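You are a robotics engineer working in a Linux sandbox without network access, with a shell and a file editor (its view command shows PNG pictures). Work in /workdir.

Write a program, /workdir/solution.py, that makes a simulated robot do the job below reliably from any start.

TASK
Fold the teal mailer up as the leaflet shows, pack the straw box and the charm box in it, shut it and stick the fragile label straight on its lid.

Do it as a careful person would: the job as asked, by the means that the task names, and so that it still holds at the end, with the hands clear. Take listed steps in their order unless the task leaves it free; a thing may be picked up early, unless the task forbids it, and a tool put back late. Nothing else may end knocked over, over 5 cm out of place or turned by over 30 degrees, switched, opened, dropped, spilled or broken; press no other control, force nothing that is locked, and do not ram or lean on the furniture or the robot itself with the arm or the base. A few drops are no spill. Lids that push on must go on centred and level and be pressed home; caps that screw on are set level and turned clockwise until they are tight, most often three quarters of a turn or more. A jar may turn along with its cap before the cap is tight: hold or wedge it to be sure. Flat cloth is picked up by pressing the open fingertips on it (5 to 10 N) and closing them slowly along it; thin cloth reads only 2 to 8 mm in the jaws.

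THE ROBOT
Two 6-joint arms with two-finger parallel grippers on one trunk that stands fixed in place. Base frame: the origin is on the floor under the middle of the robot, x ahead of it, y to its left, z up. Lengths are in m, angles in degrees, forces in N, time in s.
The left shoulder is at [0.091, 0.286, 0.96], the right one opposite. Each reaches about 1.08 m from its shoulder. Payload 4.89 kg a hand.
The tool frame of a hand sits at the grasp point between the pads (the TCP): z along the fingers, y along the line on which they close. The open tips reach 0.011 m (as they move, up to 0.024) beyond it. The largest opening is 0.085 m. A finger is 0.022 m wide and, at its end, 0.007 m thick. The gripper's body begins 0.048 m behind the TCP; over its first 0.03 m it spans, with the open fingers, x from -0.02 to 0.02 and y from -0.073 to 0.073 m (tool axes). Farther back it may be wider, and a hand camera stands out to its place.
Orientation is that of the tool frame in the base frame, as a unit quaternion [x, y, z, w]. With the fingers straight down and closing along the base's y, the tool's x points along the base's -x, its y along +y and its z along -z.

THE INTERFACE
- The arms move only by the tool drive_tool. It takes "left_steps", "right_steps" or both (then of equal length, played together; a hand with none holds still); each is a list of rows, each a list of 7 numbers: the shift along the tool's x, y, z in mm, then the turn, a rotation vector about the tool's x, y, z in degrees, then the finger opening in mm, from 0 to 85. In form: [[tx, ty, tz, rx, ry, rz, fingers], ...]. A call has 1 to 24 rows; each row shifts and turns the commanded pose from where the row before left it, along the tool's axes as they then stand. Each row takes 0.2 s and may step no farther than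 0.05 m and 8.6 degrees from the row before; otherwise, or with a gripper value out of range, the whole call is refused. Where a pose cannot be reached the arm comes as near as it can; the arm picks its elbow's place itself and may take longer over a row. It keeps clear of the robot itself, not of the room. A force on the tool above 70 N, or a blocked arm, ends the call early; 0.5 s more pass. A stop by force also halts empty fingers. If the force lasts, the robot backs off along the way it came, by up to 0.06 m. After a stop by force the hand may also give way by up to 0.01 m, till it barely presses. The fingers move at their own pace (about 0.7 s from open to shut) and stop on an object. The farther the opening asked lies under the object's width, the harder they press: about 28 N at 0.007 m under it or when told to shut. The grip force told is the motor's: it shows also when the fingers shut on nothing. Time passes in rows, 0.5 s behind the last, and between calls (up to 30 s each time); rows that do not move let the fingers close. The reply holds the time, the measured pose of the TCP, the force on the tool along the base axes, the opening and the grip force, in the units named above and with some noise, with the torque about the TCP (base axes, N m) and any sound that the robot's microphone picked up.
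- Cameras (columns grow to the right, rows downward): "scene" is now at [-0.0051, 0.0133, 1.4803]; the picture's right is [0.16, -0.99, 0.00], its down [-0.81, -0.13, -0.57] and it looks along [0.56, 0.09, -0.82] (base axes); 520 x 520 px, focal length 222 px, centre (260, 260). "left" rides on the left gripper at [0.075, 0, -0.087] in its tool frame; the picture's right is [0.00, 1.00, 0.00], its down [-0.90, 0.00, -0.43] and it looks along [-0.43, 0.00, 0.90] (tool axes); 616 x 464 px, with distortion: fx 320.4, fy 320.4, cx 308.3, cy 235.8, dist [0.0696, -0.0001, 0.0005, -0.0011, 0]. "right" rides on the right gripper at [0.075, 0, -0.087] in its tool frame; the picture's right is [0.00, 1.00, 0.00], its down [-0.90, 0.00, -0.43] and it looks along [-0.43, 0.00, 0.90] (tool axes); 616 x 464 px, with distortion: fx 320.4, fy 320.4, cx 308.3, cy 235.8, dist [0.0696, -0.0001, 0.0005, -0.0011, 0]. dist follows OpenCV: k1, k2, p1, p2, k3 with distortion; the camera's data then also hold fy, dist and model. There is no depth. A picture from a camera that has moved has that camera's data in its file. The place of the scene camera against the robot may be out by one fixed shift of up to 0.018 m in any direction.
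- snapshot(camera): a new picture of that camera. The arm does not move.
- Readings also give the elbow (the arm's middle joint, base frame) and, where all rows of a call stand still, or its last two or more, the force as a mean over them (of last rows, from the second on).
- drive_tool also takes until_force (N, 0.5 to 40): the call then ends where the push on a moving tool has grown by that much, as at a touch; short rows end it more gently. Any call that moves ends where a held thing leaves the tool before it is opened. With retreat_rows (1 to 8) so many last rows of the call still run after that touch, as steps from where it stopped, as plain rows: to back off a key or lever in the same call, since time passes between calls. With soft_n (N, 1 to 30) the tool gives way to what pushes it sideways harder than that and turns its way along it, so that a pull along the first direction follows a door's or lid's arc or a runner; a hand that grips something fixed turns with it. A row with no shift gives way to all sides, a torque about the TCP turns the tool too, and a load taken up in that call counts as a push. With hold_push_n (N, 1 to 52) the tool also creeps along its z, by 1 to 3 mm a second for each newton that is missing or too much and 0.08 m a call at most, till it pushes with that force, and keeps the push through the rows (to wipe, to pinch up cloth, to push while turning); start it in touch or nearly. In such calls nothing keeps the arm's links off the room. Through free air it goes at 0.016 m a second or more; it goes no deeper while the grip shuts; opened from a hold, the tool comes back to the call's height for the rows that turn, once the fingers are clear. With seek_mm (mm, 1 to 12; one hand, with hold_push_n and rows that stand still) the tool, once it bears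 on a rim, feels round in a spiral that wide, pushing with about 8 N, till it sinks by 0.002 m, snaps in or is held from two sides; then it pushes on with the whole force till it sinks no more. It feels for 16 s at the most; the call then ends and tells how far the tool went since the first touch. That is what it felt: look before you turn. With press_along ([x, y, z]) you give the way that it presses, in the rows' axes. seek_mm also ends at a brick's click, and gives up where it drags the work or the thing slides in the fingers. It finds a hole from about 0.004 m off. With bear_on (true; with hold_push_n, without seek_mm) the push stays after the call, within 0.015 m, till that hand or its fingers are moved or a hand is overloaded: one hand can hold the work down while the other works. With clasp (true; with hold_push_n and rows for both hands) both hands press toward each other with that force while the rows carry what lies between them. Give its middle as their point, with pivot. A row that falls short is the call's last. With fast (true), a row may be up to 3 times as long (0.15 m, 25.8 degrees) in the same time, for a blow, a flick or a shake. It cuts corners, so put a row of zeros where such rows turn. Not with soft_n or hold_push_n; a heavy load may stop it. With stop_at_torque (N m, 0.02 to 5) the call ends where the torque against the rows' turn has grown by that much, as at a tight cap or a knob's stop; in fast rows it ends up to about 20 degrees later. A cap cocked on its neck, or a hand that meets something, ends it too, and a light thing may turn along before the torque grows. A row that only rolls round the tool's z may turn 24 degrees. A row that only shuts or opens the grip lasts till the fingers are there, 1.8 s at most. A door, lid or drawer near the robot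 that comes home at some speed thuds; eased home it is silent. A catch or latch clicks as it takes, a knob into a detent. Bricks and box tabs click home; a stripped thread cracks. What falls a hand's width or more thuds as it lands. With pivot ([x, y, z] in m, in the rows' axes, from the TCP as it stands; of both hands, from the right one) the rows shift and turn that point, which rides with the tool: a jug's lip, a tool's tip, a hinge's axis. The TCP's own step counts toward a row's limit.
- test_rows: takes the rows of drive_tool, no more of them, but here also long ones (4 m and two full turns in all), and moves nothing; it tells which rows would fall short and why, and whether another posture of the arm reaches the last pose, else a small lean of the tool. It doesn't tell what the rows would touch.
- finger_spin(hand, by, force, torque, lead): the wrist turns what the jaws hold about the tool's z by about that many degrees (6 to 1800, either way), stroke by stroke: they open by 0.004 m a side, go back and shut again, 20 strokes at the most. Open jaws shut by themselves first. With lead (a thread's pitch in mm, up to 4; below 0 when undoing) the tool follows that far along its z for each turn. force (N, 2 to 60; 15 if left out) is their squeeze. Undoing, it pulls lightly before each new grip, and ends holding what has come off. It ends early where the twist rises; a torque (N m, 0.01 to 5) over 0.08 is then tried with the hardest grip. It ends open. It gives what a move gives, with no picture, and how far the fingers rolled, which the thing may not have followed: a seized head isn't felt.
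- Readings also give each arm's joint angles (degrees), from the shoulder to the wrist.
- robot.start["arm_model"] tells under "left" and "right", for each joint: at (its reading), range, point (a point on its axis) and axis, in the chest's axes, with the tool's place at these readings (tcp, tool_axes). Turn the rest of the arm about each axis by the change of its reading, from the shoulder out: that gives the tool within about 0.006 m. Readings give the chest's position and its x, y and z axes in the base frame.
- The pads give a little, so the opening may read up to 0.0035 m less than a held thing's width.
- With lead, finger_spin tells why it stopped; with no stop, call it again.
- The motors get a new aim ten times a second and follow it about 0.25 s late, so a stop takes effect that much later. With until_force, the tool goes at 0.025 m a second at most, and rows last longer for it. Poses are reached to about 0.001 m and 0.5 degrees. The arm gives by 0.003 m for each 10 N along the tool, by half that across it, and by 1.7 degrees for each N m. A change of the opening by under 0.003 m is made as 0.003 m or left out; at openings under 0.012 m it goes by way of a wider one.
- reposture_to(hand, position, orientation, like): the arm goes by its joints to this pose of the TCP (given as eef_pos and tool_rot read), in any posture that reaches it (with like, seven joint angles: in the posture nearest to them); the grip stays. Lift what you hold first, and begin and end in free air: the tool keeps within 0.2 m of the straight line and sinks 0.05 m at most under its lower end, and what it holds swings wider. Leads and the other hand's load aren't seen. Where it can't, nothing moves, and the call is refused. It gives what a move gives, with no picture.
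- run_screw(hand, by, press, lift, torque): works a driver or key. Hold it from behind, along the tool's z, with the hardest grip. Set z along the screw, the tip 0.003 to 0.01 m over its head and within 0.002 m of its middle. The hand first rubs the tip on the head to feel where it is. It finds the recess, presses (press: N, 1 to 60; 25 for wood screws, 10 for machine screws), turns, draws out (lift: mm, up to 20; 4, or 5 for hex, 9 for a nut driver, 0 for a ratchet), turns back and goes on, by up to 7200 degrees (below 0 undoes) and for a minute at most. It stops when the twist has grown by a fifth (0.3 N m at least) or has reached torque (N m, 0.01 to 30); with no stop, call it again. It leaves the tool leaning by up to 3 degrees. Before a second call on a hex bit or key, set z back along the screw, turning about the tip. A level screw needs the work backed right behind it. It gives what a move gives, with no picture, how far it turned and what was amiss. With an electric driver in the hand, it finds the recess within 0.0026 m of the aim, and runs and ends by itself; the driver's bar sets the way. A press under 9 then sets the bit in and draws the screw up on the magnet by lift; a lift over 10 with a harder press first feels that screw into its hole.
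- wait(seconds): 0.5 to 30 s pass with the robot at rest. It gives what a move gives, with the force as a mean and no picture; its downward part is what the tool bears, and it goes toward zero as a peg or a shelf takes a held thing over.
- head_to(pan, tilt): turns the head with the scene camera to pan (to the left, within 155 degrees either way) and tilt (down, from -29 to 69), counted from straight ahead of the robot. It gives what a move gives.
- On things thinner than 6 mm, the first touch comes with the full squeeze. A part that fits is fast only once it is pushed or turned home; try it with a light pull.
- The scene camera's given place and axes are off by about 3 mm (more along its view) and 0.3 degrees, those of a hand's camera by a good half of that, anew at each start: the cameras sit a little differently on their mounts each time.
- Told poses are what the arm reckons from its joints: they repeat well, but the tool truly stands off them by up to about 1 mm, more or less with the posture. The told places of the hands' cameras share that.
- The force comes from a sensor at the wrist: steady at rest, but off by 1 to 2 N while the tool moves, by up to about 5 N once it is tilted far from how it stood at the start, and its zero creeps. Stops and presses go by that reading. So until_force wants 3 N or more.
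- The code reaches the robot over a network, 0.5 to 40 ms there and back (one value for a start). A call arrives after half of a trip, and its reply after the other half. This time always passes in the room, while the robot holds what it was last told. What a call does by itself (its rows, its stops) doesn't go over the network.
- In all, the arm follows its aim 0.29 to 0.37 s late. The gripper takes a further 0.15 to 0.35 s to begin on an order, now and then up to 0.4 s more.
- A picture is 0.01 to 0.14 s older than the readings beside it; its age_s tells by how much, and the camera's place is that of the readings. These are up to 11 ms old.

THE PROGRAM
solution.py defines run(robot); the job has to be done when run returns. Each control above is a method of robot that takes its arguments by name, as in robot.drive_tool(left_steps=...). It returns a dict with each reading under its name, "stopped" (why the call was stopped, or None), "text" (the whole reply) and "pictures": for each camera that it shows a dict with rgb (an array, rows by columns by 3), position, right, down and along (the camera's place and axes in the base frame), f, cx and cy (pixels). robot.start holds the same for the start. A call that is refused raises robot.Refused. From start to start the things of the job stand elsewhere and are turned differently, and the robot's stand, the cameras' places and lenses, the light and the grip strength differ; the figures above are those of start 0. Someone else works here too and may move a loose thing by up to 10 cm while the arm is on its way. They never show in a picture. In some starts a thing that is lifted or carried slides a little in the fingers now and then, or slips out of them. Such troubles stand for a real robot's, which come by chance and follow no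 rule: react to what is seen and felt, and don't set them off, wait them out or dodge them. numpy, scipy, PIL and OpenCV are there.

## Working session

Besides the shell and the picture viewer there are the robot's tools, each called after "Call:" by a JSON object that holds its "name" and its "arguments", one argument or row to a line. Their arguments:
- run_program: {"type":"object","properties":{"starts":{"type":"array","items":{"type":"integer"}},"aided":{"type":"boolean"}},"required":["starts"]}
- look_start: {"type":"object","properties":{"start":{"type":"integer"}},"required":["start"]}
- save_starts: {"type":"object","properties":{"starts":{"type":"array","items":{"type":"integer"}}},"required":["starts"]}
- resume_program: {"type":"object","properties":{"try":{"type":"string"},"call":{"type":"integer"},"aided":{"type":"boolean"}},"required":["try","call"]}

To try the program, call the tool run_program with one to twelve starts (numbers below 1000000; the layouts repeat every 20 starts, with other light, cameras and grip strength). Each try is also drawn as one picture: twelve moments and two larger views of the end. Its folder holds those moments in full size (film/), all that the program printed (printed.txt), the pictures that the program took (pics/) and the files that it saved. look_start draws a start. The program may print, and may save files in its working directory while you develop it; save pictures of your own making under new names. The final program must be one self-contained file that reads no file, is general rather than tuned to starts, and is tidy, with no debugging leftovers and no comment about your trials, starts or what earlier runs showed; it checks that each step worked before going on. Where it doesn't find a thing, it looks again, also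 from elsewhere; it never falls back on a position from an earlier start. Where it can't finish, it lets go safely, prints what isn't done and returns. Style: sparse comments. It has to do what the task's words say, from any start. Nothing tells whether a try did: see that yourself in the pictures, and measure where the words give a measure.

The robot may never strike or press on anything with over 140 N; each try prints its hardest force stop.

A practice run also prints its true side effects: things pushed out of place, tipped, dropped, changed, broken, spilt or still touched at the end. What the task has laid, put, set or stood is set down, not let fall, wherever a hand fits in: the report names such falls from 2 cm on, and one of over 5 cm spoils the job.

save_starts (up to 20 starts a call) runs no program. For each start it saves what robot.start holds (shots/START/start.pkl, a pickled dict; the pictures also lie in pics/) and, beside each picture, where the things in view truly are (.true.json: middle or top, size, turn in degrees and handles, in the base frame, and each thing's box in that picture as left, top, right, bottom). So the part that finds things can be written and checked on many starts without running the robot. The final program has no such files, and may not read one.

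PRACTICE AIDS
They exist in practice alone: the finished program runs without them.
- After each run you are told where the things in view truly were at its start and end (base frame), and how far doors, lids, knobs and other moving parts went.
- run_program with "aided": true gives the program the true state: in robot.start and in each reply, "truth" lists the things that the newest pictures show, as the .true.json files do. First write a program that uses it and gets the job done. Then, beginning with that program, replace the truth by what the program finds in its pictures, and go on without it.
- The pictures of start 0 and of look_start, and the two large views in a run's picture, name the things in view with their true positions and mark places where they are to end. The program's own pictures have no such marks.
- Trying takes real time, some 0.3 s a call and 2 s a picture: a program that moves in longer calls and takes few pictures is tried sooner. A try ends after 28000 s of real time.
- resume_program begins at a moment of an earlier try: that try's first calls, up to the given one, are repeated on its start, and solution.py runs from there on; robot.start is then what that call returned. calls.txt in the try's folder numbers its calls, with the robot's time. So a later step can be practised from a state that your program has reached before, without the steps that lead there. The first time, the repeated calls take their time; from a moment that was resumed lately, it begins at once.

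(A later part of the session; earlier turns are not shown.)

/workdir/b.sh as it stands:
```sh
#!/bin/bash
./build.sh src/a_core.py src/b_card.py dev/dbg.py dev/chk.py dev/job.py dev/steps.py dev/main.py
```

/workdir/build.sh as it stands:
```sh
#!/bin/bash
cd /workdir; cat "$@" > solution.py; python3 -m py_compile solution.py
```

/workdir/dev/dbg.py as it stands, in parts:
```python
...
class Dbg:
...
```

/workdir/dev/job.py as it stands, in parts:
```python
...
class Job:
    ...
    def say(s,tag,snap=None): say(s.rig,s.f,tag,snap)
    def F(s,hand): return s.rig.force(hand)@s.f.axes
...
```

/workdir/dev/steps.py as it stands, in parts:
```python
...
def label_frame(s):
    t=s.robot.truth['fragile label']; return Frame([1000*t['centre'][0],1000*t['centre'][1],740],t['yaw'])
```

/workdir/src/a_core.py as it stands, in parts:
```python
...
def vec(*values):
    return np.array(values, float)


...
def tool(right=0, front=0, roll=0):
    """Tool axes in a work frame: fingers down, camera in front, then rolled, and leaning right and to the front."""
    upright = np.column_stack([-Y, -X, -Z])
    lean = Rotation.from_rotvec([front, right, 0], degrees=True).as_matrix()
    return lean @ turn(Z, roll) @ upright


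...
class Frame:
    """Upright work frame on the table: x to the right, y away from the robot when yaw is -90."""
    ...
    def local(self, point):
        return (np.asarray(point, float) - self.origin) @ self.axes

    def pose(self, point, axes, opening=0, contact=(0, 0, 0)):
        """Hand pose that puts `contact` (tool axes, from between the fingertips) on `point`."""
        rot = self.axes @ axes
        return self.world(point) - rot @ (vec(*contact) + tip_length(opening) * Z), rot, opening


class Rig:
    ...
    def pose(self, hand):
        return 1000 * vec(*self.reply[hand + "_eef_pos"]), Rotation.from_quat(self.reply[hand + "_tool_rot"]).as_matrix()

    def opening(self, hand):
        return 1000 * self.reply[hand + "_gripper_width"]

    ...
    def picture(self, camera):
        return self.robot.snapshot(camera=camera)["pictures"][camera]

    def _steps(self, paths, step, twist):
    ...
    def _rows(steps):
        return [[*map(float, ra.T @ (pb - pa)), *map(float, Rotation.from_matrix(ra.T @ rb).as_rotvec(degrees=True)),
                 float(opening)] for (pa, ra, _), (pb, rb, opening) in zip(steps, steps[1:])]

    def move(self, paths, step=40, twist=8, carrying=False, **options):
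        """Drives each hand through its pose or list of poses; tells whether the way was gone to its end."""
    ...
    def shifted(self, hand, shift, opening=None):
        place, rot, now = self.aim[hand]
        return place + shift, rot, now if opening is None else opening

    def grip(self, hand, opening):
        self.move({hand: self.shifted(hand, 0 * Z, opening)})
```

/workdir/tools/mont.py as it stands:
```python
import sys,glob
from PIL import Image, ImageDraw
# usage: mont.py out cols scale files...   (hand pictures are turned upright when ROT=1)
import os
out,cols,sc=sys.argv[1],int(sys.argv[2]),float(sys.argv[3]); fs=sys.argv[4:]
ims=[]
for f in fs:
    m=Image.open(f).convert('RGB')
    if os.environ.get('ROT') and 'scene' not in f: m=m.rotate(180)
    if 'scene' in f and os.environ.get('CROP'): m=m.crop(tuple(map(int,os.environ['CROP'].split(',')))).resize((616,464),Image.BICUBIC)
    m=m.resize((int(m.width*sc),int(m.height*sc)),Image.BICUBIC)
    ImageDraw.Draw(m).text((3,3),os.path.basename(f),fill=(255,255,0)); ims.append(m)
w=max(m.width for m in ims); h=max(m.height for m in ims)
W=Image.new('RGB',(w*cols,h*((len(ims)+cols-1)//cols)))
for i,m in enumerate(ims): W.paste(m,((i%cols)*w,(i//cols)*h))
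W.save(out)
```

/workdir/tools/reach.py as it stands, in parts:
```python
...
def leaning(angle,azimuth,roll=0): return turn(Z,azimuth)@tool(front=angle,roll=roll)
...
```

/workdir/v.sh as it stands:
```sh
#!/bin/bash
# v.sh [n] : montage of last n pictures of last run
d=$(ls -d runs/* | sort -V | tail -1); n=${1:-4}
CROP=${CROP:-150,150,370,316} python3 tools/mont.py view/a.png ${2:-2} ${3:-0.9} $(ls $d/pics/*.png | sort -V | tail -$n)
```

View /workdir/view/a.png

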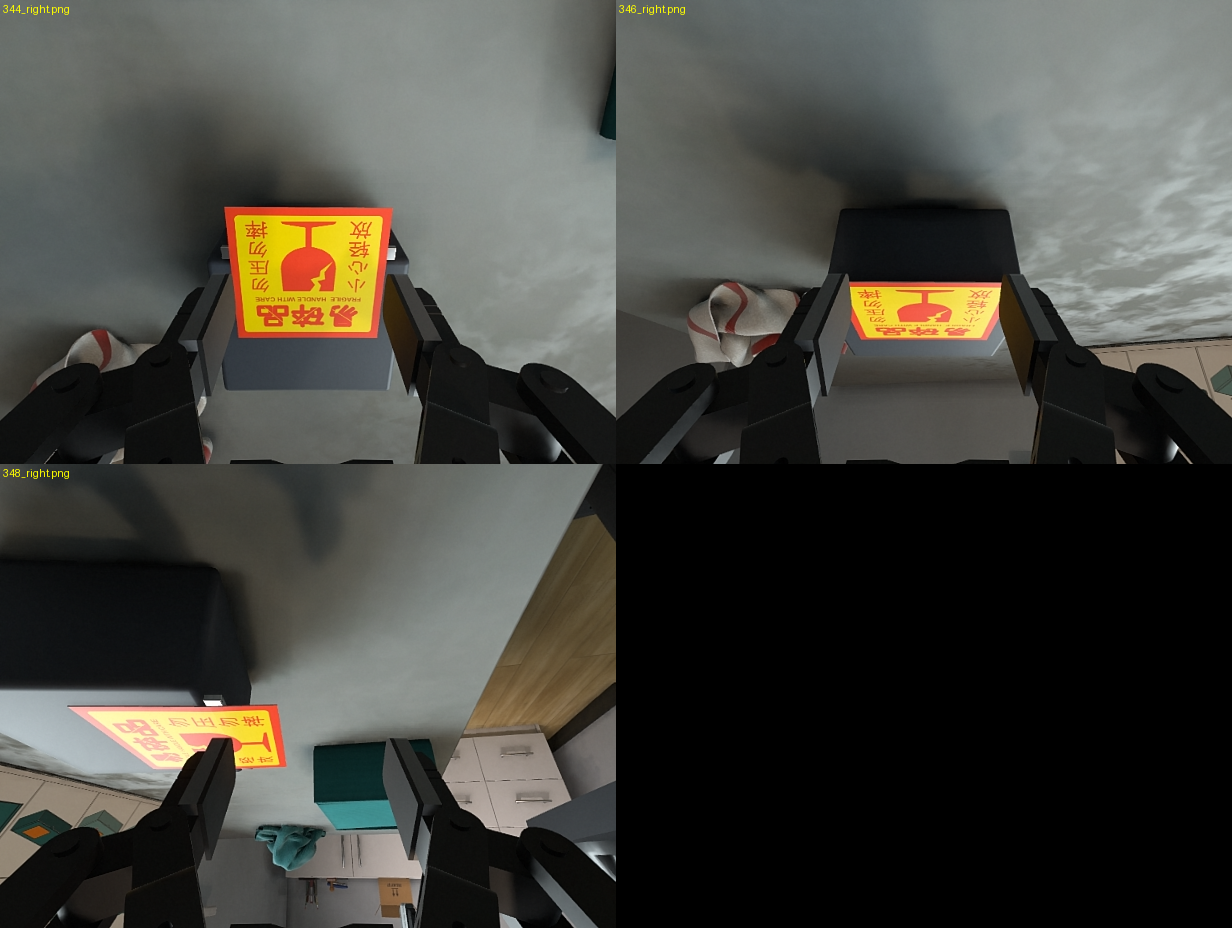

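```bash
cd /workdir && cat tools/arm.py tools/reach.py | head -70; cat > dev/main.py <<'EOF'
def probe(j,hand,pose):
    rig=j.rig; st=rig._steps({hand:[pose]},400,20)[hand]
    r=j.robot.test_rows(**{hand+'_steps':rig._rows(st)})
    return r['text']
def run(robot):
    robot=Dbg(robot); j=Job(robot); rig=j.rig
    f=label_frame(j)
    k=0
    for name,fr,p in (('pick',f,(0,-30,75)),('pick near',Frame([530,-250,740],-110),(0,-30,75)),('place',j.f,(0,-30,80)),('place near',Frame([490,20,740],-90),(0,-30,80)),('place far',Frame([690,20,740],-90),(0,-30,80))):
        for roll in (90,-90):
            out=[]
            for lean in (45,60,80):
                for az in (0,25,45,70):
                    t=probe(j,'right',fr.pose(p,leaning(lean,az,roll),20))
                    if k<1 or (k==24): print(t[:500])
                    k+=1
                    out.append('%d/%d:%s'%(lean,az,'X' if 'short' in t.replace('no row falls short','').replace('none falls short','') else 'ok'))
                    open('t.txt','a').write('%s %d %d %d: %s\n'%(name,roll,lean,az,t.replace('\n',' | ')))
    rig.move({'right':[j.f.pose((100,150,250),tool(),60),j.f.pose((0,250,200),tool(front=35),60)]}); rig.picture('right')
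EOF
./b.sh
```

```text
"""offline arm model: joints(hand,pos,rot) -> points; gap(...)"""
import numpy as np
def points(hand,p,R):
    g=1 if hand=='left' else -1
    M=np.diag([1,g,1.]); p=M@p; a=M@R[:,2]; x=M@R[:,0]
    w=p-a*242; b=np.array([60,420,960.]); d=w-b; r=np.hypot(d[0],d[1])
    if r<134: return None
    t=np.arctan2(d[1],d[0])+np.arcsin(133/r)
    u=np.array([np.cos(t),np.sin(t),0]); n=np.array([-np.sin(t),np.cos(t),0])
    k=np.cross(n,a); s=np.linalg.norm(k); k/=s
    if k@u<0 and a[2]<0: k=-k
    w2=w-k*100; w1=w2+n*127; q=w1+n*6-b; D=np.hypot(q@u,q[2])
    if D>815: return None
    al=np.arctan2(q[2],q@u)+np.arccos((425**2+D*D-392**2)/(2*425*D))
    e=b+425*(u*np.cos(al)+np.array([0,0,np.sin(al)]))
    P=dict(b=b,s=b-n*138,e0=e-n*138,e=e-n*6,w1=w1,w2=w2,w=w,fl=w+a*100,gr=p-a*48,cam=p-a*87+x*75,tip=p+a*15)
    P={k_:M@v for k_,v in P.items()}; P['D']=D; P['sing']=np.degrees(np.arcsin(s))
    return P
CAPS=[('b','s',75),('s','e0',58),('e0','e',60),('e','w1',45),('w1','w2',50),('w2','w',55),('w','fl',48),('fl','gr',45),('cam','cam',25),('gr','tip',15)]
def seg(a,b,c,d):
    t=np.linspace(0,1,15)[:,None]; return np.linalg.norm((a+(b-a)*t)[:,None]-(c+(d-c)*t)[None],axis=2).min()
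def gap(A,B):
    return min((seg(A[a],A[b],B[c],B[d])-r-s,a+b,c+d) for a,b,r in CAPS for c,d,s in CAPS)
def selfgap(A):
    return min((seg(A[a],A[b],A[c],A[d])-r-s,a+b,c+d) for a,b,r in CAPS[:2] for c,d,s in CAPS[4:])
import sys; sys.path.insert(0,'tools')
exec(open('src/a_core.py').read()); exec(open('src/b_card.py').read())
def leaning(angle,azimuth,roll=0): return turn(Z,azimuth)@tool(front=angle,roll=roll)
from arm import *
import arm
np.set_printoptions(suppress=True,precision=0)
def P(h,f,p,T,o=0): return points(h,*f.pose(p,T,o)[:2])
```

Call:
{"name": "resume_program", "arguments": {
  "try": "043_start10",
  "call": 286,
  "aided": true
}}

```text
start 10: the program crashed; ended at 550 s after 0 calls; force stops 0; side effects: none; picture: runs/044_start10/film.png
truly, at the start (base frame, m): teal mailer middle [0.615, 0.034, 0.741], turned -86.0 degrees; straw box middle [0.575, 0.396, 0.749], turned -69.0 degrees; teal mailer inside top [0.619, 0.034, 0.743], turned -86.0 degrees; charm box middle [0.681, 0.387, 0.75], turned -96.0 degrees; fragile label middle [0.612, -0.296, 0.815], turned -103.0 degrees; teal mailer right front ear middle [0.528, -0.108, 0.741], turned to -0.0 degrees (shut 90.0, open 0.0); teal mailer right wall top middle [0.629, -0.142, 0.741], turned to 0.0 degrees (shut 90.0, open 0.0); teal mailer right outer wall middle [0.626, -0.107, 0.741], turned to 0.0 degrees (shut 90.0, open 0.0); teal mailer right inner wall middle [0.631, -0.178, 0.741], turned to 0.0 degrees (shut 90.0, open 0.0); label feeder middle [0.649, -0.305, 0.777], turned -103.0 degrees; teal mailer front wall middle [0.517, 0.026, 0.741], turned to 0.0 degrees (shut 90.0, open 0.0); teal mailer right back ear middle [0.723, -0.093, 0.741], turned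 to 0.0 degrees (shut 90.0, open 0.0); teal mailer left front ear middle [0.507, 0.161, 0.741], turned to -0.0 degrees (shut 90.0, open 0.0); teal mailer left inner wall middle [0.599, 0.246, 0.741], turned to 0.0 degrees (shut 90.0, open 0.0); teal mailer left wall top middle [0.602, 0.21, 0.741], turned to 0.0 degrees (shut 90.0, open 0.0); teal mailer left outer wall middle [0.604, 0.175, 0.741], turned to 0.0 degrees (shut 90.0, open 0.0)
truly, at the end (base frame, m): fragile label middle [0.612, -0.296, 0.815], turned -103.0 degrees; label feeder middle [0.649, -0.305, 0.777], turned -103.0 degrees; teal mailer left wall top middle [0.53, 0.128, 0.807], turned to 80.1 degrees (shut 90.0, open 0.0); teal mailer left outer wall middle [0.53, 0.131, 0.774], turned to 89.7 degrees (shut 90.0, open 0.0); teal mailer left inner wall middle [0.53, 0.124, 0.776], turned to 99.1 degrees (shut 90.0, open 0.0); teal mailer left lid wing middle [0.53, 0.117, 0.78], turned to 97.4 degrees (shut 90.0, open 0.0); teal mailer right wall top middle [0.523, -0.082, 0.806], turned to 91.1 degrees (shut 90.0, open 0.0); teal mailer right outer wall middle [0.523, -0.086, 0.774], turned to 89.6 degrees (shut 90.0, open 0.0); teal mailer right inner wall middle [0.523, -0.078, 0.774], turned to 88.3 degrees (shut 90.0, open 0.0); teal mailer lid middle [0.527, 0.023, 0.804], turned to 91.1 degrees (shut 90.0, open 0.0); teal mailer front wall middle [0.46, 0.025, 0.774], turned to 89.5 degrees (shut 90.0, open 0.0); teal mailer back wall middle [0.592, 0.021, 0.774], turned to 90.9 degrees (shut 90.0, open 0.0); striped cloth middle [0.777, -0.515, 0.761], its own corners [[0.883, -0.501, 0.753], [0.85, -0.593, 0.741], [0.772, -0.566, 0.788], [0.714, -0.419, 0.741]], 25% lying open
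truly, parts that move: teal mailer right front ear turns from 90 (shut) to 0 (open) degrees: -0 at the start, -0 to -0 on the way, -0 at the end; teal mailer right wall top turns from 90 (shut) to 0 (open) degrees: 0 at the start, 0 to 91.1 on the way, 91.1 at the end; teal mailer right outer wall turns from 90 (shut) to 0 (open) degrees: 0 at the start, 0 to 89.6 on the way, 89.6 at the end; teal mailer right inner wall turns from 90 (shut) to 0 (open) degrees: 0 at the start, 0 to 88.3 on the way, 88.3 at the end; teal mailer front wall turns from 90 (shut) to 0 (open) degrees: 0 at the start, 0 to 89.5 on the way, 89.5 at the end; teal mailer right back ear turns from 90 (shut) to 0 (open) degrees: 0 at the start, 0 to 0 on the way, 0 at the end; teal mailer left front ear turns from 90 (shut) to 0 (open) degrees: -0 at the start, -0 to -0 on the way, -0 at the end; teal mailer left inner wall turns from 90 (shut) to 0 (open) degrees: 0 at the start, 0 to 99.1 on the way, 99.1 at the end
Traceback (most recent call last):
  File "solution.py", line 647, in run
    robot=Dbg(robot); j=Job(robot); rig=j.rig
                        ~~~^^^^^^^
  File "solution.py", line 328, in __init__
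    s.rig=Rig(robot); s.robot=robot; s.f=robot.frame(); s.held={}
                                         ~~~~~~~~~~~^^
  File "solution.py", line 248, in frame
    m=s.truth['teal mailer']; c=1000*np.array(m['centre']); yaw=m['yaw']
      ~~~~~~~^^^^^^^^^^^^^^^
KeyError: 'teal mailer'
```

```bash
cd /workdir && sed -i "s/robot=Dbg(robot); j=Job(robot); rig=j.rig/robot=Dbg(robot); robot.snapshot(camera='scene'); j=Job(robot); rig=j.rig/" dev/main.py && ./b.sh
```

```text
(no output)
```

Call:
{"name": "resume_program", "arguments": {
  "try": "043_start10",
  "call": 286,
  "aided": true
}}

```text
start 10: the program crashed; ended at 550 s after 1 calls; force stops 0; side effects: none; picture: runs/045_start10/film.png
truly, at the start (base frame, m): teal mailer middle [0.615, 0.034, 0.741], turned -86.0 degrees; straw box middle [0.575, 0.396, 0.749], turned -69.0 degrees; teal mailer inside top [0.619, 0.034, 0.743], turned -86.0 degrees; charm box middle [0.681, 0.387, 0.75], turned -96.0 degrees; fragile label middle [0.612, -0.296, 0.815], turned -103.0 degrees; teal mailer right front ear middle [0.528, -0.108, 0.741], turned to -0.0 degrees (shut 90.0, open 0.0); teal mailer right wall top middle [0.629, -0.142, 0.741], turned to 0.0 degrees (shut 90.0, open 0.0); teal mailer right outer wall middle [0.626, -0.107, 0.741], turned to 0.0 degrees (shut 90.0, open 0.0); teal mailer right inner wall middle [0.631, -0.178, 0.741], turned to 0.0 degrees (shut 90.0, open 0.0); label feeder middle [0.649, -0.305, 0.777], turned -103.0 degrees; teal mailer front wall middle [0.517, 0.026, 0.741], turned to 0.0 degrees (shut 90.0, open 0.0); teal mailer right back ear middle [0.723, -0.093, 0.741], turned to 0.0 degrees (shut 90.0, open 0.0); teal mailer left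 front ear middle [0.507, 0.161, 0.741], turned to -0.0 degrees (shut 90.0, open 0.0); teal mailer left inner wall middle [0.599, 0.246, 0.741], turned to 0.0 degrees (shut 90.0, open 0.0); teal mailer left wall top middle [0.602, 0.21, 0.741], turned to 0.0 degrees (shut 90.0, open 0.0); teal mailer left outer wall middle [0.604, 0.175, 0.741], turned to 0.0 degrees (shut 90.0, open 0.0)
truly, at the end (base frame, m): fragile label middle [0.612, -0.296, 0.815], turned -103.0 degrees; label feeder middle [0.649, -0.305, 0.777], turned -103.0 degrees; teal mailer left wall top middle [0.53, 0.128, 0.807], turned to 80.1 degrees (shut 90.0, open 0.0); teal mailer left outer wall middle [0.53, 0.131, 0.774], turned to 89.7 degrees (shut 90.0, open 0.0); teal mailer left inner wall middle [0.53, 0.124, 0.776], turned to 99.1 degrees (shut 90.0, open 0.0); teal mailer right wall top middle [0.523, -0.082, 0.806], turned to 91.1 degrees (shut 90.0, open 0.0); teal mailer right outer wall middle [0.523, -0.086, 0.774], turned to 89.6 degrees (shut 90.0, open 0.0); teal mailer right inner wall middle [0.523, -0.078, 0.774], turned to 88.3 degrees (shut 90.0, open 0.0); teal mailer lid middle [0.527, 0.023, 0.804], turned to 91.1 degrees (shut 90.0, open 0.0); teal mailer front wall middle [0.46, 0.025, 0.774], turned to 89.5 degrees (shut 90.0, open 0.0); teal mailer tuck flap middle [0.463, 0.025, 0.773], turned to 88.5 degrees (shut 90.0, open 0.0); striped cloth middle [0.777, -0.515, 0.761], its own corners [[0.883, -0.501, 0.753], [0.85, -0.593, 0.741], [0.772, -0.566, 0.788], [0.714, -0.419, 0.741]], 25% lying open
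truly, parts that move: teal mailer right front ear turns from 90 (shut) to 0 (open) degrees: -0 at the start, -0 to -0 on the way, -0 at the end; teal mailer right wall top turns from 90 (shut) to 0 (open) degrees: 0 at the start, 0 to 91.1 on the way, 91.1 at the end; teal mailer right outer wall turns from 90 (shut) to 0 (open) degrees: 0 at the start, 0 to 89.6 on the way, 89.6 at the end; teal mailer right inner wall turns from 90 (shut) to 0 (open) degrees: 0 at the start, 0 to 88.3 on the way, 88.3 at the end; teal mailer front wall turns from 90 (shut) to 0 (open) degrees: 0 at the start, 0 to 89.5 on the way, 89.5 at the end; teal mailer right back ear turns from 90 (shut) to 0 (open) degrees: 0 at the start, 0 to 0 on the way, 0 at the end; teal mailer left front ear turns from 90 (shut) to 0 (open) degrees: -0 at the start, -0 to -0 on the way, -0 at the end; teal mailer left inner wall turns from 90 (shut) to 0 (open) degrees: 0 at the start, 0 to 99.1 on the way, 99.1 at the end
Traceback (most recent call last):
  File "solution.py", line 647, in run
    robot=Dbg(robot); robot.snapshot(camera='scene'); j=Job(robot); rig=j.rig
                                                        ~~~^^^^^^^
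  File "solution.py", line 328, in __init__
    s.rig=Rig(robot); s.robot=robot; s.f=robot.frame(); s.held={}
                                         ~~~~~~~~~~~^^
  File "solution.py", line 248, in frame
    m=s.truth['teal mailer']; c=1000*np.array(m['centre']); yaw=m['yaw']
      ~~~~~~~^^^^^^^^^^^^^^^
KeyError: 'teal mailer'
```

```bash
cd /workdir && sed -i "s/robot.snapshot(camera='scene'); j=Job/robot.truth['teal mailer']=dict(centre=[0.527,0.023,0.741],yaw=-92,tilt=0); j=Job/" dev/main.py && ./b.sh
```

```text
(no output)
```

Call:
{"name": "resume_program", "arguments": {
  "try": "043_start10",
  "call": 286,
  "aided": true
}}

```text
start 10: the program ran to its end; ended at 556 s after 122 calls; force stops 0; side effects: none; picture: runs/046_start10/film.png
truly, at the start (base frame, m): teal mailer middle [0.615, 0.034, 0.741], turned -86.0 degrees; straw box middle [0.575, 0.396, 0.749], turned -69.0 degrees; teal mailer inside top [0.619, 0.034, 0.743], turned -86.0 degrees; charm box middle [0.681, 0.387, 0.75], turned -96.0 degrees; fragile label middle [0.612, -0.296, 0.815], turned -103.0 degrees; teal mailer right front ear middle [0.528, -0.108, 0.741], turned to -0.0 degrees (shut 90.0, open 0.0); teal mailer right wall top middle [0.629, -0.142, 0.741], turned to 0.0 degrees (shut 90.0, open 0.0); teal mailer right outer wall middle [0.626, -0.107, 0.741], turned to 0.0 degrees (shut 90.0, open 0.0); teal mailer right inner wall middle [0.631, -0.178, 0.741], turned to 0.0 degrees (shut 90.0, open 0.0); label feeder middle [0.649, -0.305, 0.777], turned -103.0 degrees; teal mailer front wall middle [0.517, 0.026, 0.741], turned to 0.0 degrees (shut 90.0, open 0.0); teal mailer right back ear middle [0.723, -0.093, 0.741], turned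 to 0.0 degrees (shut 90.0, open 0.0); teal mailer left front ear middle [0.507, 0.161, 0.741], turned to -0.0 degrees (shut 90.0, open 0.0); teal mailer left inner wall middle [0.599, 0.246, 0.741], turned to 0.0 degrees (shut 90.0, open 0.0); teal mailer left wall top middle [0.602, 0.21, 0.741], turned to 0.0 degrees (shut 90.0, open 0.0); teal mailer left outer wall middle [0.604, 0.175, 0.741], turned to 0.0 degrees (shut 90.0, open 0.0)
truly, at the end (base frame, m): fragile label middle [0.612, -0.296, 0.815], turned -103.0 degrees; teal mailer left wall top middle [0.53, 0.128, 0.807], turned to 80.1 degrees (shut 90.0, open 0.0); teal mailer left outer wall middle [0.53, 0.131, 0.774], turned to 89.7 degrees (shut 90.0, open 0.0); teal mailer left inner wall middle [0.53, 0.124, 0.776], turned to 99.1 degrees (shut 90.0, open 0.0); teal mailer lid middle [0.527, 0.023, 0.804], turned to 91.1 degrees (shut 90.0, open 0.0); teal mailer front wall middle [0.46, 0.025, 0.774], turned to 89.5 degrees (shut 90.0, open 0.0); teal mailer tuck flap middle [0.463, 0.025, 0.773], turned to 88.5 degrees (shut 90.0, open 0.0); teal mailer right wall top middle [0.523, -0.082, 0.806], turned to 91.1 degrees (shut 90.0, open 0.0); mailer leaflet middle [1.048, 0.059, 0.873], turned -80.0 degrees; teal mailer right inner wall middle [0.523, -0.078, 0.774], turned to 88.3 degrees (shut 90.0, open 0.0); teal mailer right outer wall middle [0.523, -0.086, 0.774], turned to 89.6 degrees (shut 90.0, open 0.0); label feeder middle [0.649, -0.305, 0.777], turned -103.0 degrees
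truly, parts that move: teal mailer right front ear turns from 90 (shut) to 0 (open) degrees: -0 at the start, -0 to -0 on the way, -0 at the end; teal mailer right wall top turns from 90 (shut) to 0 (open) degrees: 0 at the start, 0 to 91.1 on the way, 91.1 at the end; teal mailer right outer wall turns from 90 (shut) to 0 (open) degrees: 0 at the start, 0 to 89.6 on the way, 89.6 at the end; teal mailer right inner wall turns from 90 (shut) to 0 (open) degrees: 0 at the start, 0 to 88.3 on the way, 88.3 at the end; teal mailer front wall turns from 90 (shut) to 0 (open) degrees: 0 at the start, 0 to 89.5 on the way, 89.5 at the end; teal mailer right back ear turns from 90 (shut) to 0 (open) degrees: 0 at the start, 0 to 0 on the way, 0 at the end; teal mailer left front ear turns from 90 (shut) to 0 (open) degrees: -0 at the start, -0 to -0 on the way, -0 at the end; teal mailer left inner wall turns from 90 (shut) to 0 (open) degrees: 0 at the start, 0 to 99.1 on the way, 99.1 at the end
every row is in reach
every row is in reach
```

```bash
cd /workdir && awk -F': ' '{k=$1; sub(/ [0-9]+ [0-9]+$/,"",k); n=split($1,a," "); printf "%s%s/%s:%s ", (k!=p? "\n" k " | ":""), a[n-1],a[n], ($0 ~ /every row is in reach/ ? "ok":"XX"); p=k}' runs/046_start10/t.txt; echo; grep -v "every row" runs/046_start10/t.txt | cut -c1-330 | sed -n '1p;5p;12p'; CROP=0,0,616,464 ./v.sh 1 1 1.6
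```

```text
pick 90 | 45/0:ok 45/25:ok 45/45:ok 45/70:ok 60/0:ok 60/25:ok 60/45:ok 60/70:ok 80/0:ok 80/25:XX 80/45:ok 80/70:ok 
pick -90 | 45/0:ok 45/25:ok 45/45:ok 45/70:ok 60/0:ok 60/25:ok 60/45:ok 60/70:ok 80/0:ok 80/25:XX 80/45:ok 80/70:ok 
pick near 90 | 45/0:ok 45/25:ok 45/45:ok 45/70:ok 60/0:ok 60/25:ok 60/45:XX 60/70:ok 80/0:ok 80/25:XX 80/45:XX 80/70:XX 
pick near -90 | 45/0:ok 45/25:ok 45/45:ok 45/70:ok 60/0:ok 60/25:ok 60/45:XX 60/70:ok 80/0:ok 80/25:XX 80/45:XX 80/70:XX 
place 90 | 45/0:ok 45/25:ok 45/45:ok 45/70:ok 60/0:ok 60/25:ok 60/45:ok 60/70:ok 80/0:ok 80/25:ok 80/45:ok 80/70:ok 
place -90 | 45/0:ok 45/25:ok 45/45:ok 45/70:ok 60/0:ok 60/25:ok 60/45:ok 60/70:ok 80/0:ok 80/25:ok 80/45:ok 80/70:ok 
place near 90 | 45/0:ok 45/25:ok 45/45:ok 45/70:ok 60/0:ok 60/25:ok 60/45:ok 60/70:ok 80/0:XX 80/25:XX 80/45:ok 80/70:ok 
place near -90 | 45/0:ok 45/25:ok 45/45:ok 45/70:ok 60/0:ok 60/25:ok 60/45:ok 60/70:ok 80/0:XX 80/25:ok 80/45:ok 80/70:ok 
place far 90 | 45/0:ok 45/25:ok 45/45:ok 45/70:ok 60/0:ok 60/25:ok 60/45:ok 60/70:ok 80/0:ok 80/25:ok 80/45:ok 80/70:ok 
place far -90 | 45/0:ok 45/25:ok 45/45:ok 45/70:ok 60/0:ok 60/25:ok 60/45:ok 60/70:ok 80/0:ok 80/25:ok 80/45:ok 80/70:ok 
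pick 90 80 25: right hand would fall short: row 7 (row 7: joint 4 at its end (1 is at the shoulder); short by 0.014 m and 17.0 degrees; another posture of the arm reaches the last pose)
pick near 90 80 45: right hand would fall short: row 7, 8 (row 7: joint 4 at its end (1 is at the shoulder); short by 0.015 m and 15.0 degrees; another posture of the arm reaches the last pose)
place near 90 80 25: right hand would fall short: row 7, 8 (row 7: the arm would meet the robot's body; short by 0.029 m and 13.0 degrees; another posture of the arm reaches the last pose)
```

View /workdir/view/a.png

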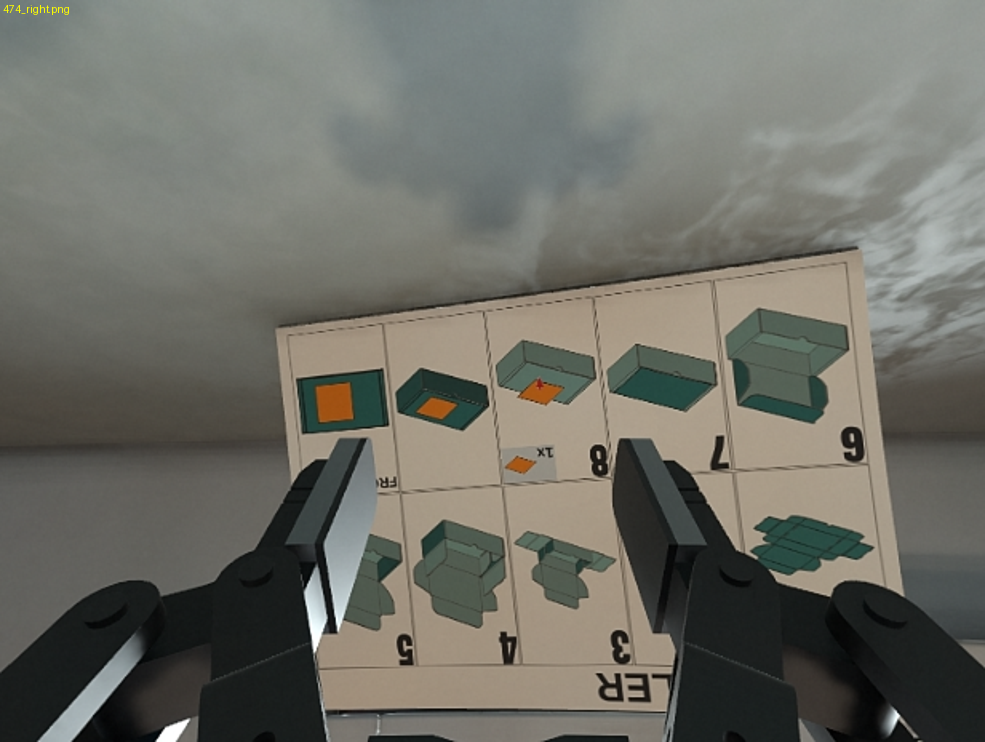

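```bash
cd /workdir && python3 - <<'EOF'
import cv2,numpy as np
im=cv2.imread('runs/046_start10/pics/474_right.png')
src=np.float32([[276,327],[861,249],[916,710],[325,710]])/1.6
c=im[190:330,160:400]; c=cv2.resize(c,None,fx=5,fy=5,interpolation=cv2.INTER_CUBIC)[::-1,::-1]
cv2.imwrite('view/a.png',c)
EOF
```

```text
(no output)
```

View /workdir/view/a.png

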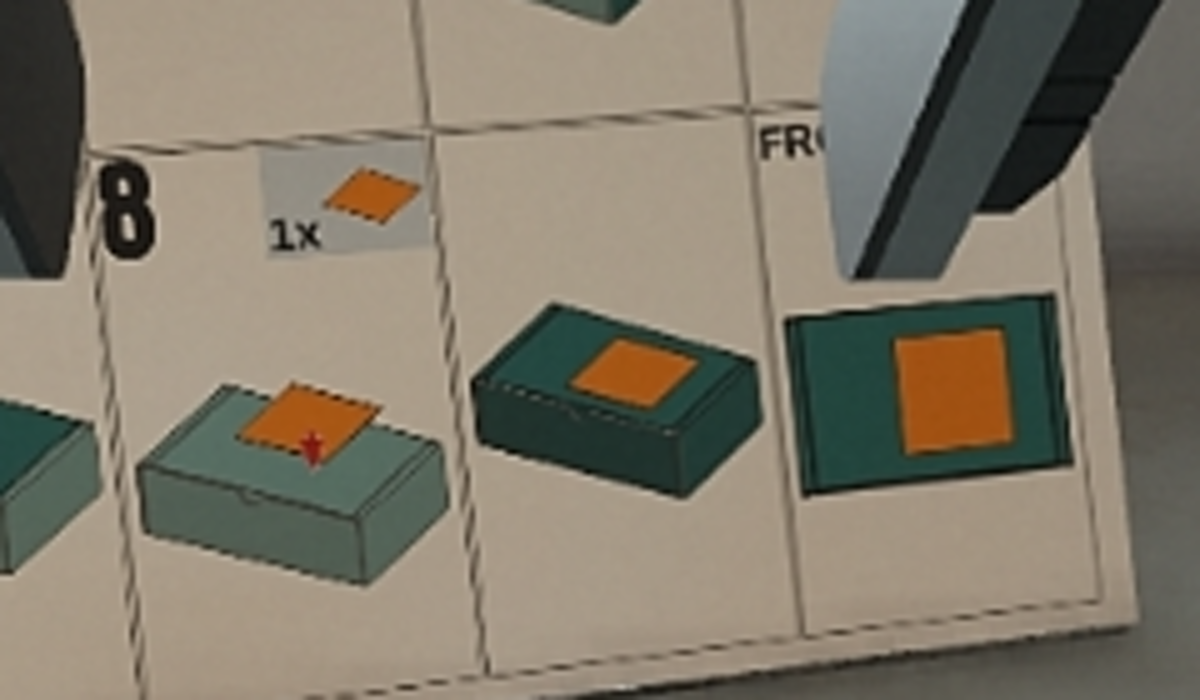

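```bash
cd /workdir; cat >> dev/steps.py <<'EOF'
def lab(s,tag):
    t=s.robot.truth['fragile label']; print(tag,s.f.local(1000*vec(*t['centre'])),{k:v for k,v in t.items() if k not in ('name','centre','box')},s.F('right'),s.F('left'),s.rig.opening('right'))
def peel(s):
    h='right'; f=label_frame(s); rig=s.rig; T=leaning(60,0,90); a=T[:,2]; p=vec(0,-31,75.5)
    rig.move({h:[f.pose((0,-70,170),leaning(20,0,90),30),f.pose(p-50*a+10*Z,T,30),f.pose(p-25*a,T,30)]}); rig.move({h:f.pose(p,T,30)},step=10); s.say('at label',h); lab(s,'before')
    rig.move({h:[f.pose(p,T,o) for o in (22,15,8,0)]}); rig.grip(h,0); rig.picture(h); lab(s,'pinched')
    for q in ((0,-5,10),(0,-15,25),(0,-30,45),(0,-50,70)):
        rig.move({h:f.pose(p+q,T,0)},step=6,carrying=True); rig.picture(h); lab(s,str(q))
EOF
cat > dev/main.py <<'EOF'
def run(robot):
    robot=Dbg(robot); robot.truth['teal mailer']=dict(centre=[0.527,0.023,0.741],yaw=-92,tilt=0); j=Job(robot); rig=j.rig
    j.rig.aim['left']=j.rig.shifted('left',0*Z,0)
    peel(j)
    T=leaning(60,0,90)
    rig.move({'right':j.f.pose((20,-31,130),T,0),'left':j.f.pose((-60,30,200),leaning(25,-90,0),60)},carrying=True); j.say('over','left right scene'); lab(j,'over')
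EOF
./b.sh
```

```text
(no output)
```

Call:
{"name": "resume_program", "arguments": {
  "try": "043_start10",
  "call": 286,
  "aided": true
}}

```text
start 10: the program ran to its end; ended at 567 s after 18 calls; force stops 0; side effects: order label is still touched; picture: runs/047_start10/film.png
truly, at the start (base frame, m): teal mailer middle [0.615, 0.034, 0.741], turned -86.0 degrees; straw box middle [0.575, 0.396, 0.749], turned -69.0 degrees; teal mailer inside top [0.619, 0.034, 0.743], turned -86.0 degrees; charm box middle [0.681, 0.387, 0.75], turned -96.0 degrees; fragile label middle [0.612, -0.296, 0.815], turned -103.0 degrees; teal mailer right front ear middle [0.528, -0.108, 0.741], turned to -0.0 degrees (shut 90.0, open 0.0); teal mailer right wall top middle [0.629, -0.142, 0.741], turned to 0.0 degrees (shut 90.0, open 0.0); teal mailer right outer wall middle [0.626, -0.107, 0.741], turned to 0.0 degrees (shut 90.0, open 0.0); teal mailer right inner wall middle [0.631, -0.178, 0.741], turned to 0.0 degrees (shut 90.0, open 0.0); label feeder middle [0.649, -0.305, 0.777], turned -103.0 degrees; teal mailer front wall middle [0.517, 0.026, 0.741], turned to 0.0 degrees (shut 90.0, open 0.0); teal mailer right back ear middle [0.723, -0.093, 0.741], turned to 0.0 degrees (shut 90.0, open 0.0); teal mailer left front ear middle [0.507, 0.161, 0.741], turned to -0.0 degrees (shut 90.0, open 0.0); teal mailer left inner wall middle [0.599, 0.246, 0.741], turned to 0.0 degrees (shut 90.0, open 0.0); teal mailer left wall top middle [0.602, 0.21, 0.741], turned to 0.0 degrees (shut 90.0, open 0.0); teal mailer left outer wall middle [0.604, 0.175, 0.741], turned to 0.0 degrees (shut 90.0, open 0.0)
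truly, at the end (base frame, m): fragile label middle [0.521, -0.007, 0.855], turned -103.0 degrees; teal mailer right wall top middle [0.515, 0.057, 0.807], turned to 89.4 degrees (shut 90.0, open 0.0); label feeder middle [0.537, -0.015, 0.805], turned -103.0 degrees; teal mailer right outer wall middle [0.514, 0.054, 0.774], turned to 89.6 degrees (shut 90.0, open 0.0); teal mailer right lid wing middle [0.518, 0.068, 0.78], turned to 97.4 degrees (shut 90.0, open 0.0); teal mailer right inner wall middle [0.516, 0.061, 0.775], turned to 90.0 degrees (shut 90.0, open 0.0); teal mailer lid middle [0.539, 0.16, 0.804], turned to 91.1 degrees (shut 90.0, open 0.0); teal mailer back wall middle [0.603, 0.145, 0.774], turned to 90.9 degrees (shut 90.0, open 0.0); teal mailer front wall middle [0.473, 0.174, 0.774], turned to 89.5 degrees (shut 90.0, open 0.0); teal mailer tuck flap middle [0.476, 0.174, 0.773], turned to 88.5 degrees (shut 90.0, open 0.0); teal mailer left wall top middle [0.561, 0.262, 0.807], turned to 80.1 degrees (shut 90.0, open 0.0); teal mailer left inner wall middle [0.561, 0.259, 0.776], turned to 99.1 degrees (shut 90.0, open 0.0)
truly, parts that move: teal mailer right front ear turns from 90 (shut) to 0 (open) degrees: -0 at the start, -0 to -0 on the way, -0 at the end; teal mailer right wall top turns from 90 (shut) to 0 (open) degrees: 0 at the start, 0 to 91.1 on the way, 89.4 at the end; teal mailer right outer wall turns from 90 (shut) to 0 (open) degrees: 0 at the start, 0 to 89.6 on the way, 89.6 at the end; teal mailer right inner wall turns from 90 (shut) to 0 (open) degrees: 0 at the start, 0 to 90 on the way, 90 at the end; teal mailer front wall turns from 90 (shut) to 0 (open) degrees: 0 at the start, 0 to 89.5 on the way, 89.5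 at the end; teal mailer right back ear turns from 90 (shut) to 0 (open) degrees: 0 at the start, 0 to 0 on the way, 0 at the end; teal mailer left front ear turns from 90 (shut) to 0 (open) degrees: -0 at the start, -0 to -0 on the way, -0 at the end; teal mailer left inner wall turns from 90 (shut) to 0 (open) degrees: 0 at the start, 0 to 99.1 on the way, 99.1 at the end
#3 at label | l[-250  -39  171] F[ 0.6 -0.5  0. ] w0 r[309  65  75] F[-1.9  0.4  6. ] w30 | [527, 23, 741] -92 t0 fw=90 liw=99 low=90 lwt=80 l=91 riw=88 row=90 rwt=91 tf=88
before [316.   95.7  75. ] {'size': [0.09, 0.09, 0.0], 'yaw': -103.0, 'tilt': 0, 'foot_top_z': [0.814, 0.816]} [-1.9  0.4  6. ] [ 0.6 -0.5  0. ] 29.6
pinched [316.   95.7  81. ] {'size': [0.09, 0.09, 0.0], 'yaw': -103.0, 'tilt': 0, 'foot_top_z': [0.814, 0.827]} [-0.2  1.8 18.8] [ 0.3 -0.7  0. ] 1.6
(0, -5, 10) [316.1  93.7  82. ] {'size': [0.09, 0.09, 0.0], 'yaw': -103.0, 'tilt': 0, 'foot_top_z': [0.814, 0.831]} [ 0.  15.4 -0.1] [ 0.4 -0.6 -0.1] 0.4
(0, -15, 25) [313.6  78.6  93. ] {'size': [0.09, 0.09, 0.0], 'yaw': -103.0, 'tilt': 7, 'foot_top_z': [0.821, 0.844]} [ -1.8   4.5 -10.3] [ 0.4 -1.2  1. ] 0.8
(0, -30, 45) [310.1  63.5 106. ] {'size': [0.09, 0.09, 0.0], 'yaw': -104.0, 'tilt': 19, 'foot_top_z': [0.828, 0.864]} [ -1.5   4.3 -10.7] [ 0.5 -0.9  0.8] 0.8
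(0, -50, 70) [304.9  38.3 121. ] {'size': [0.09, 0.09, 0.0], 'yaw': -103.0, 'tilt': 43, 'foot_top_z': [0.831, 0.891]} [ -2.2   1.9 -13.5] [ 0.6 -0.9  0.3] 2.4
#18 over | l[-60  29 200] F[0.2 0.3 0.4] w61 r[ 21 -32 131] F[ 2.9  0.4 -5.8] w1 | [527, 23, 741] -92 t0 bw=91 fw=90 liw=99 lwt=80 l=91 riw=90 rlw=97 row=90 rwt=89 tf=88
over [ 30.1  -4.6 115. ] {'size': [0.09, 0.09, 0.0], 'yaw': -103.0, 'tilt': 26, 'foot_top_z': [0.831, 0.879]} [ 2.9  0.4 -5.8] [0.2 0.3 0.4] 0.8
```

```bash
cd /workdir && CROP=0,0,616,464 ./v.sh 9 3 0.8
```

```text
(no output)
```

View /workdir/view/a.png

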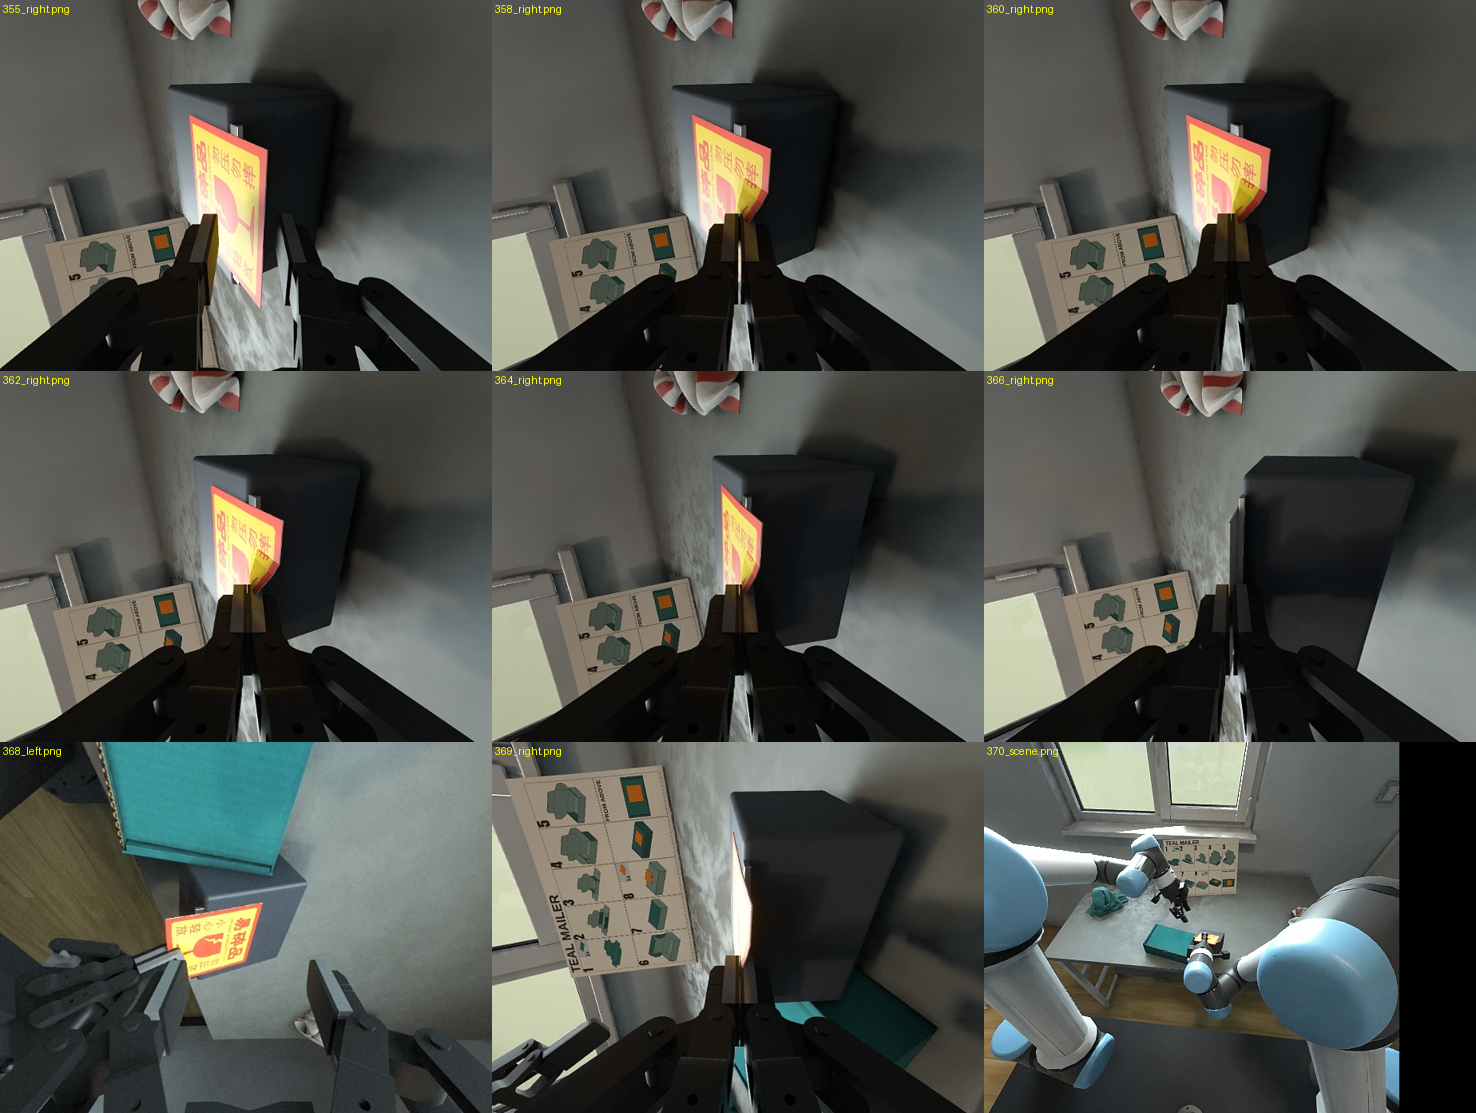

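```bash
cd /workdir; cat >> dev/steps.py <<'EOF'
def peel(s):
    h='right'; f=label_frame(s); rig=s.rig
    def at(d,t,o=0,out=0):
        T=leaning(90-t,0,90); return f.pose(vec(0,-22+d,75.3)-(9+d+out)*T[:,2],T,o)
    rig.move({h:[f.pose((0,-70,170),leaning(20,0,90),30),at(0,30,30,50),at(0,30,30,25)]}); rig.move({h:at(0,30,30)},step=10); lab(s,'before')
    rig.move({h:[at(0,30,o) for o in (22,15,8,0)]}); rig.grip(h,0); rig.picture(h); lab(s,'pinched')
    for d,t,out in ((0,55,0),(0,80,0),(2,80,2),(6,80,2),(12,80,2),(22,80,2),(35,80,2),(50,80,2),(66,80,2),(66,80,20)):
        rig.move({h:at(d,t,0,out)},step=3,twist=5,carrying=True); rig.picture(h); lab(s,str((d,t)))
        if abs(1000*s.robot.truth['label feeder']['centre'][2]-777)>6: return False
    return True
EOF
cat > dev/main.py <<'EOF'
def run(robot):
    robot=Dbg(robot); robot.truth['teal mailer']=dict(centre=[0.527,0.023,0.741],yaw=-92,tilt=0); j=Job(robot); rig=j.rig
    j.rig.aim['left']=j.rig.shifted('left',0*Z,0)
    if not peel(j): return
    T=leaning(60,0,90)
    rig.move({'right':j.f.pose((20,-31,150),T,0),'left':j.f.pose((-60,30,220),leaning(25,-90,0),60)},carrying=True); j.say('over','left right scene'); lab(j,'over')
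EOF
./b.sh
```

```text
(no output)
```

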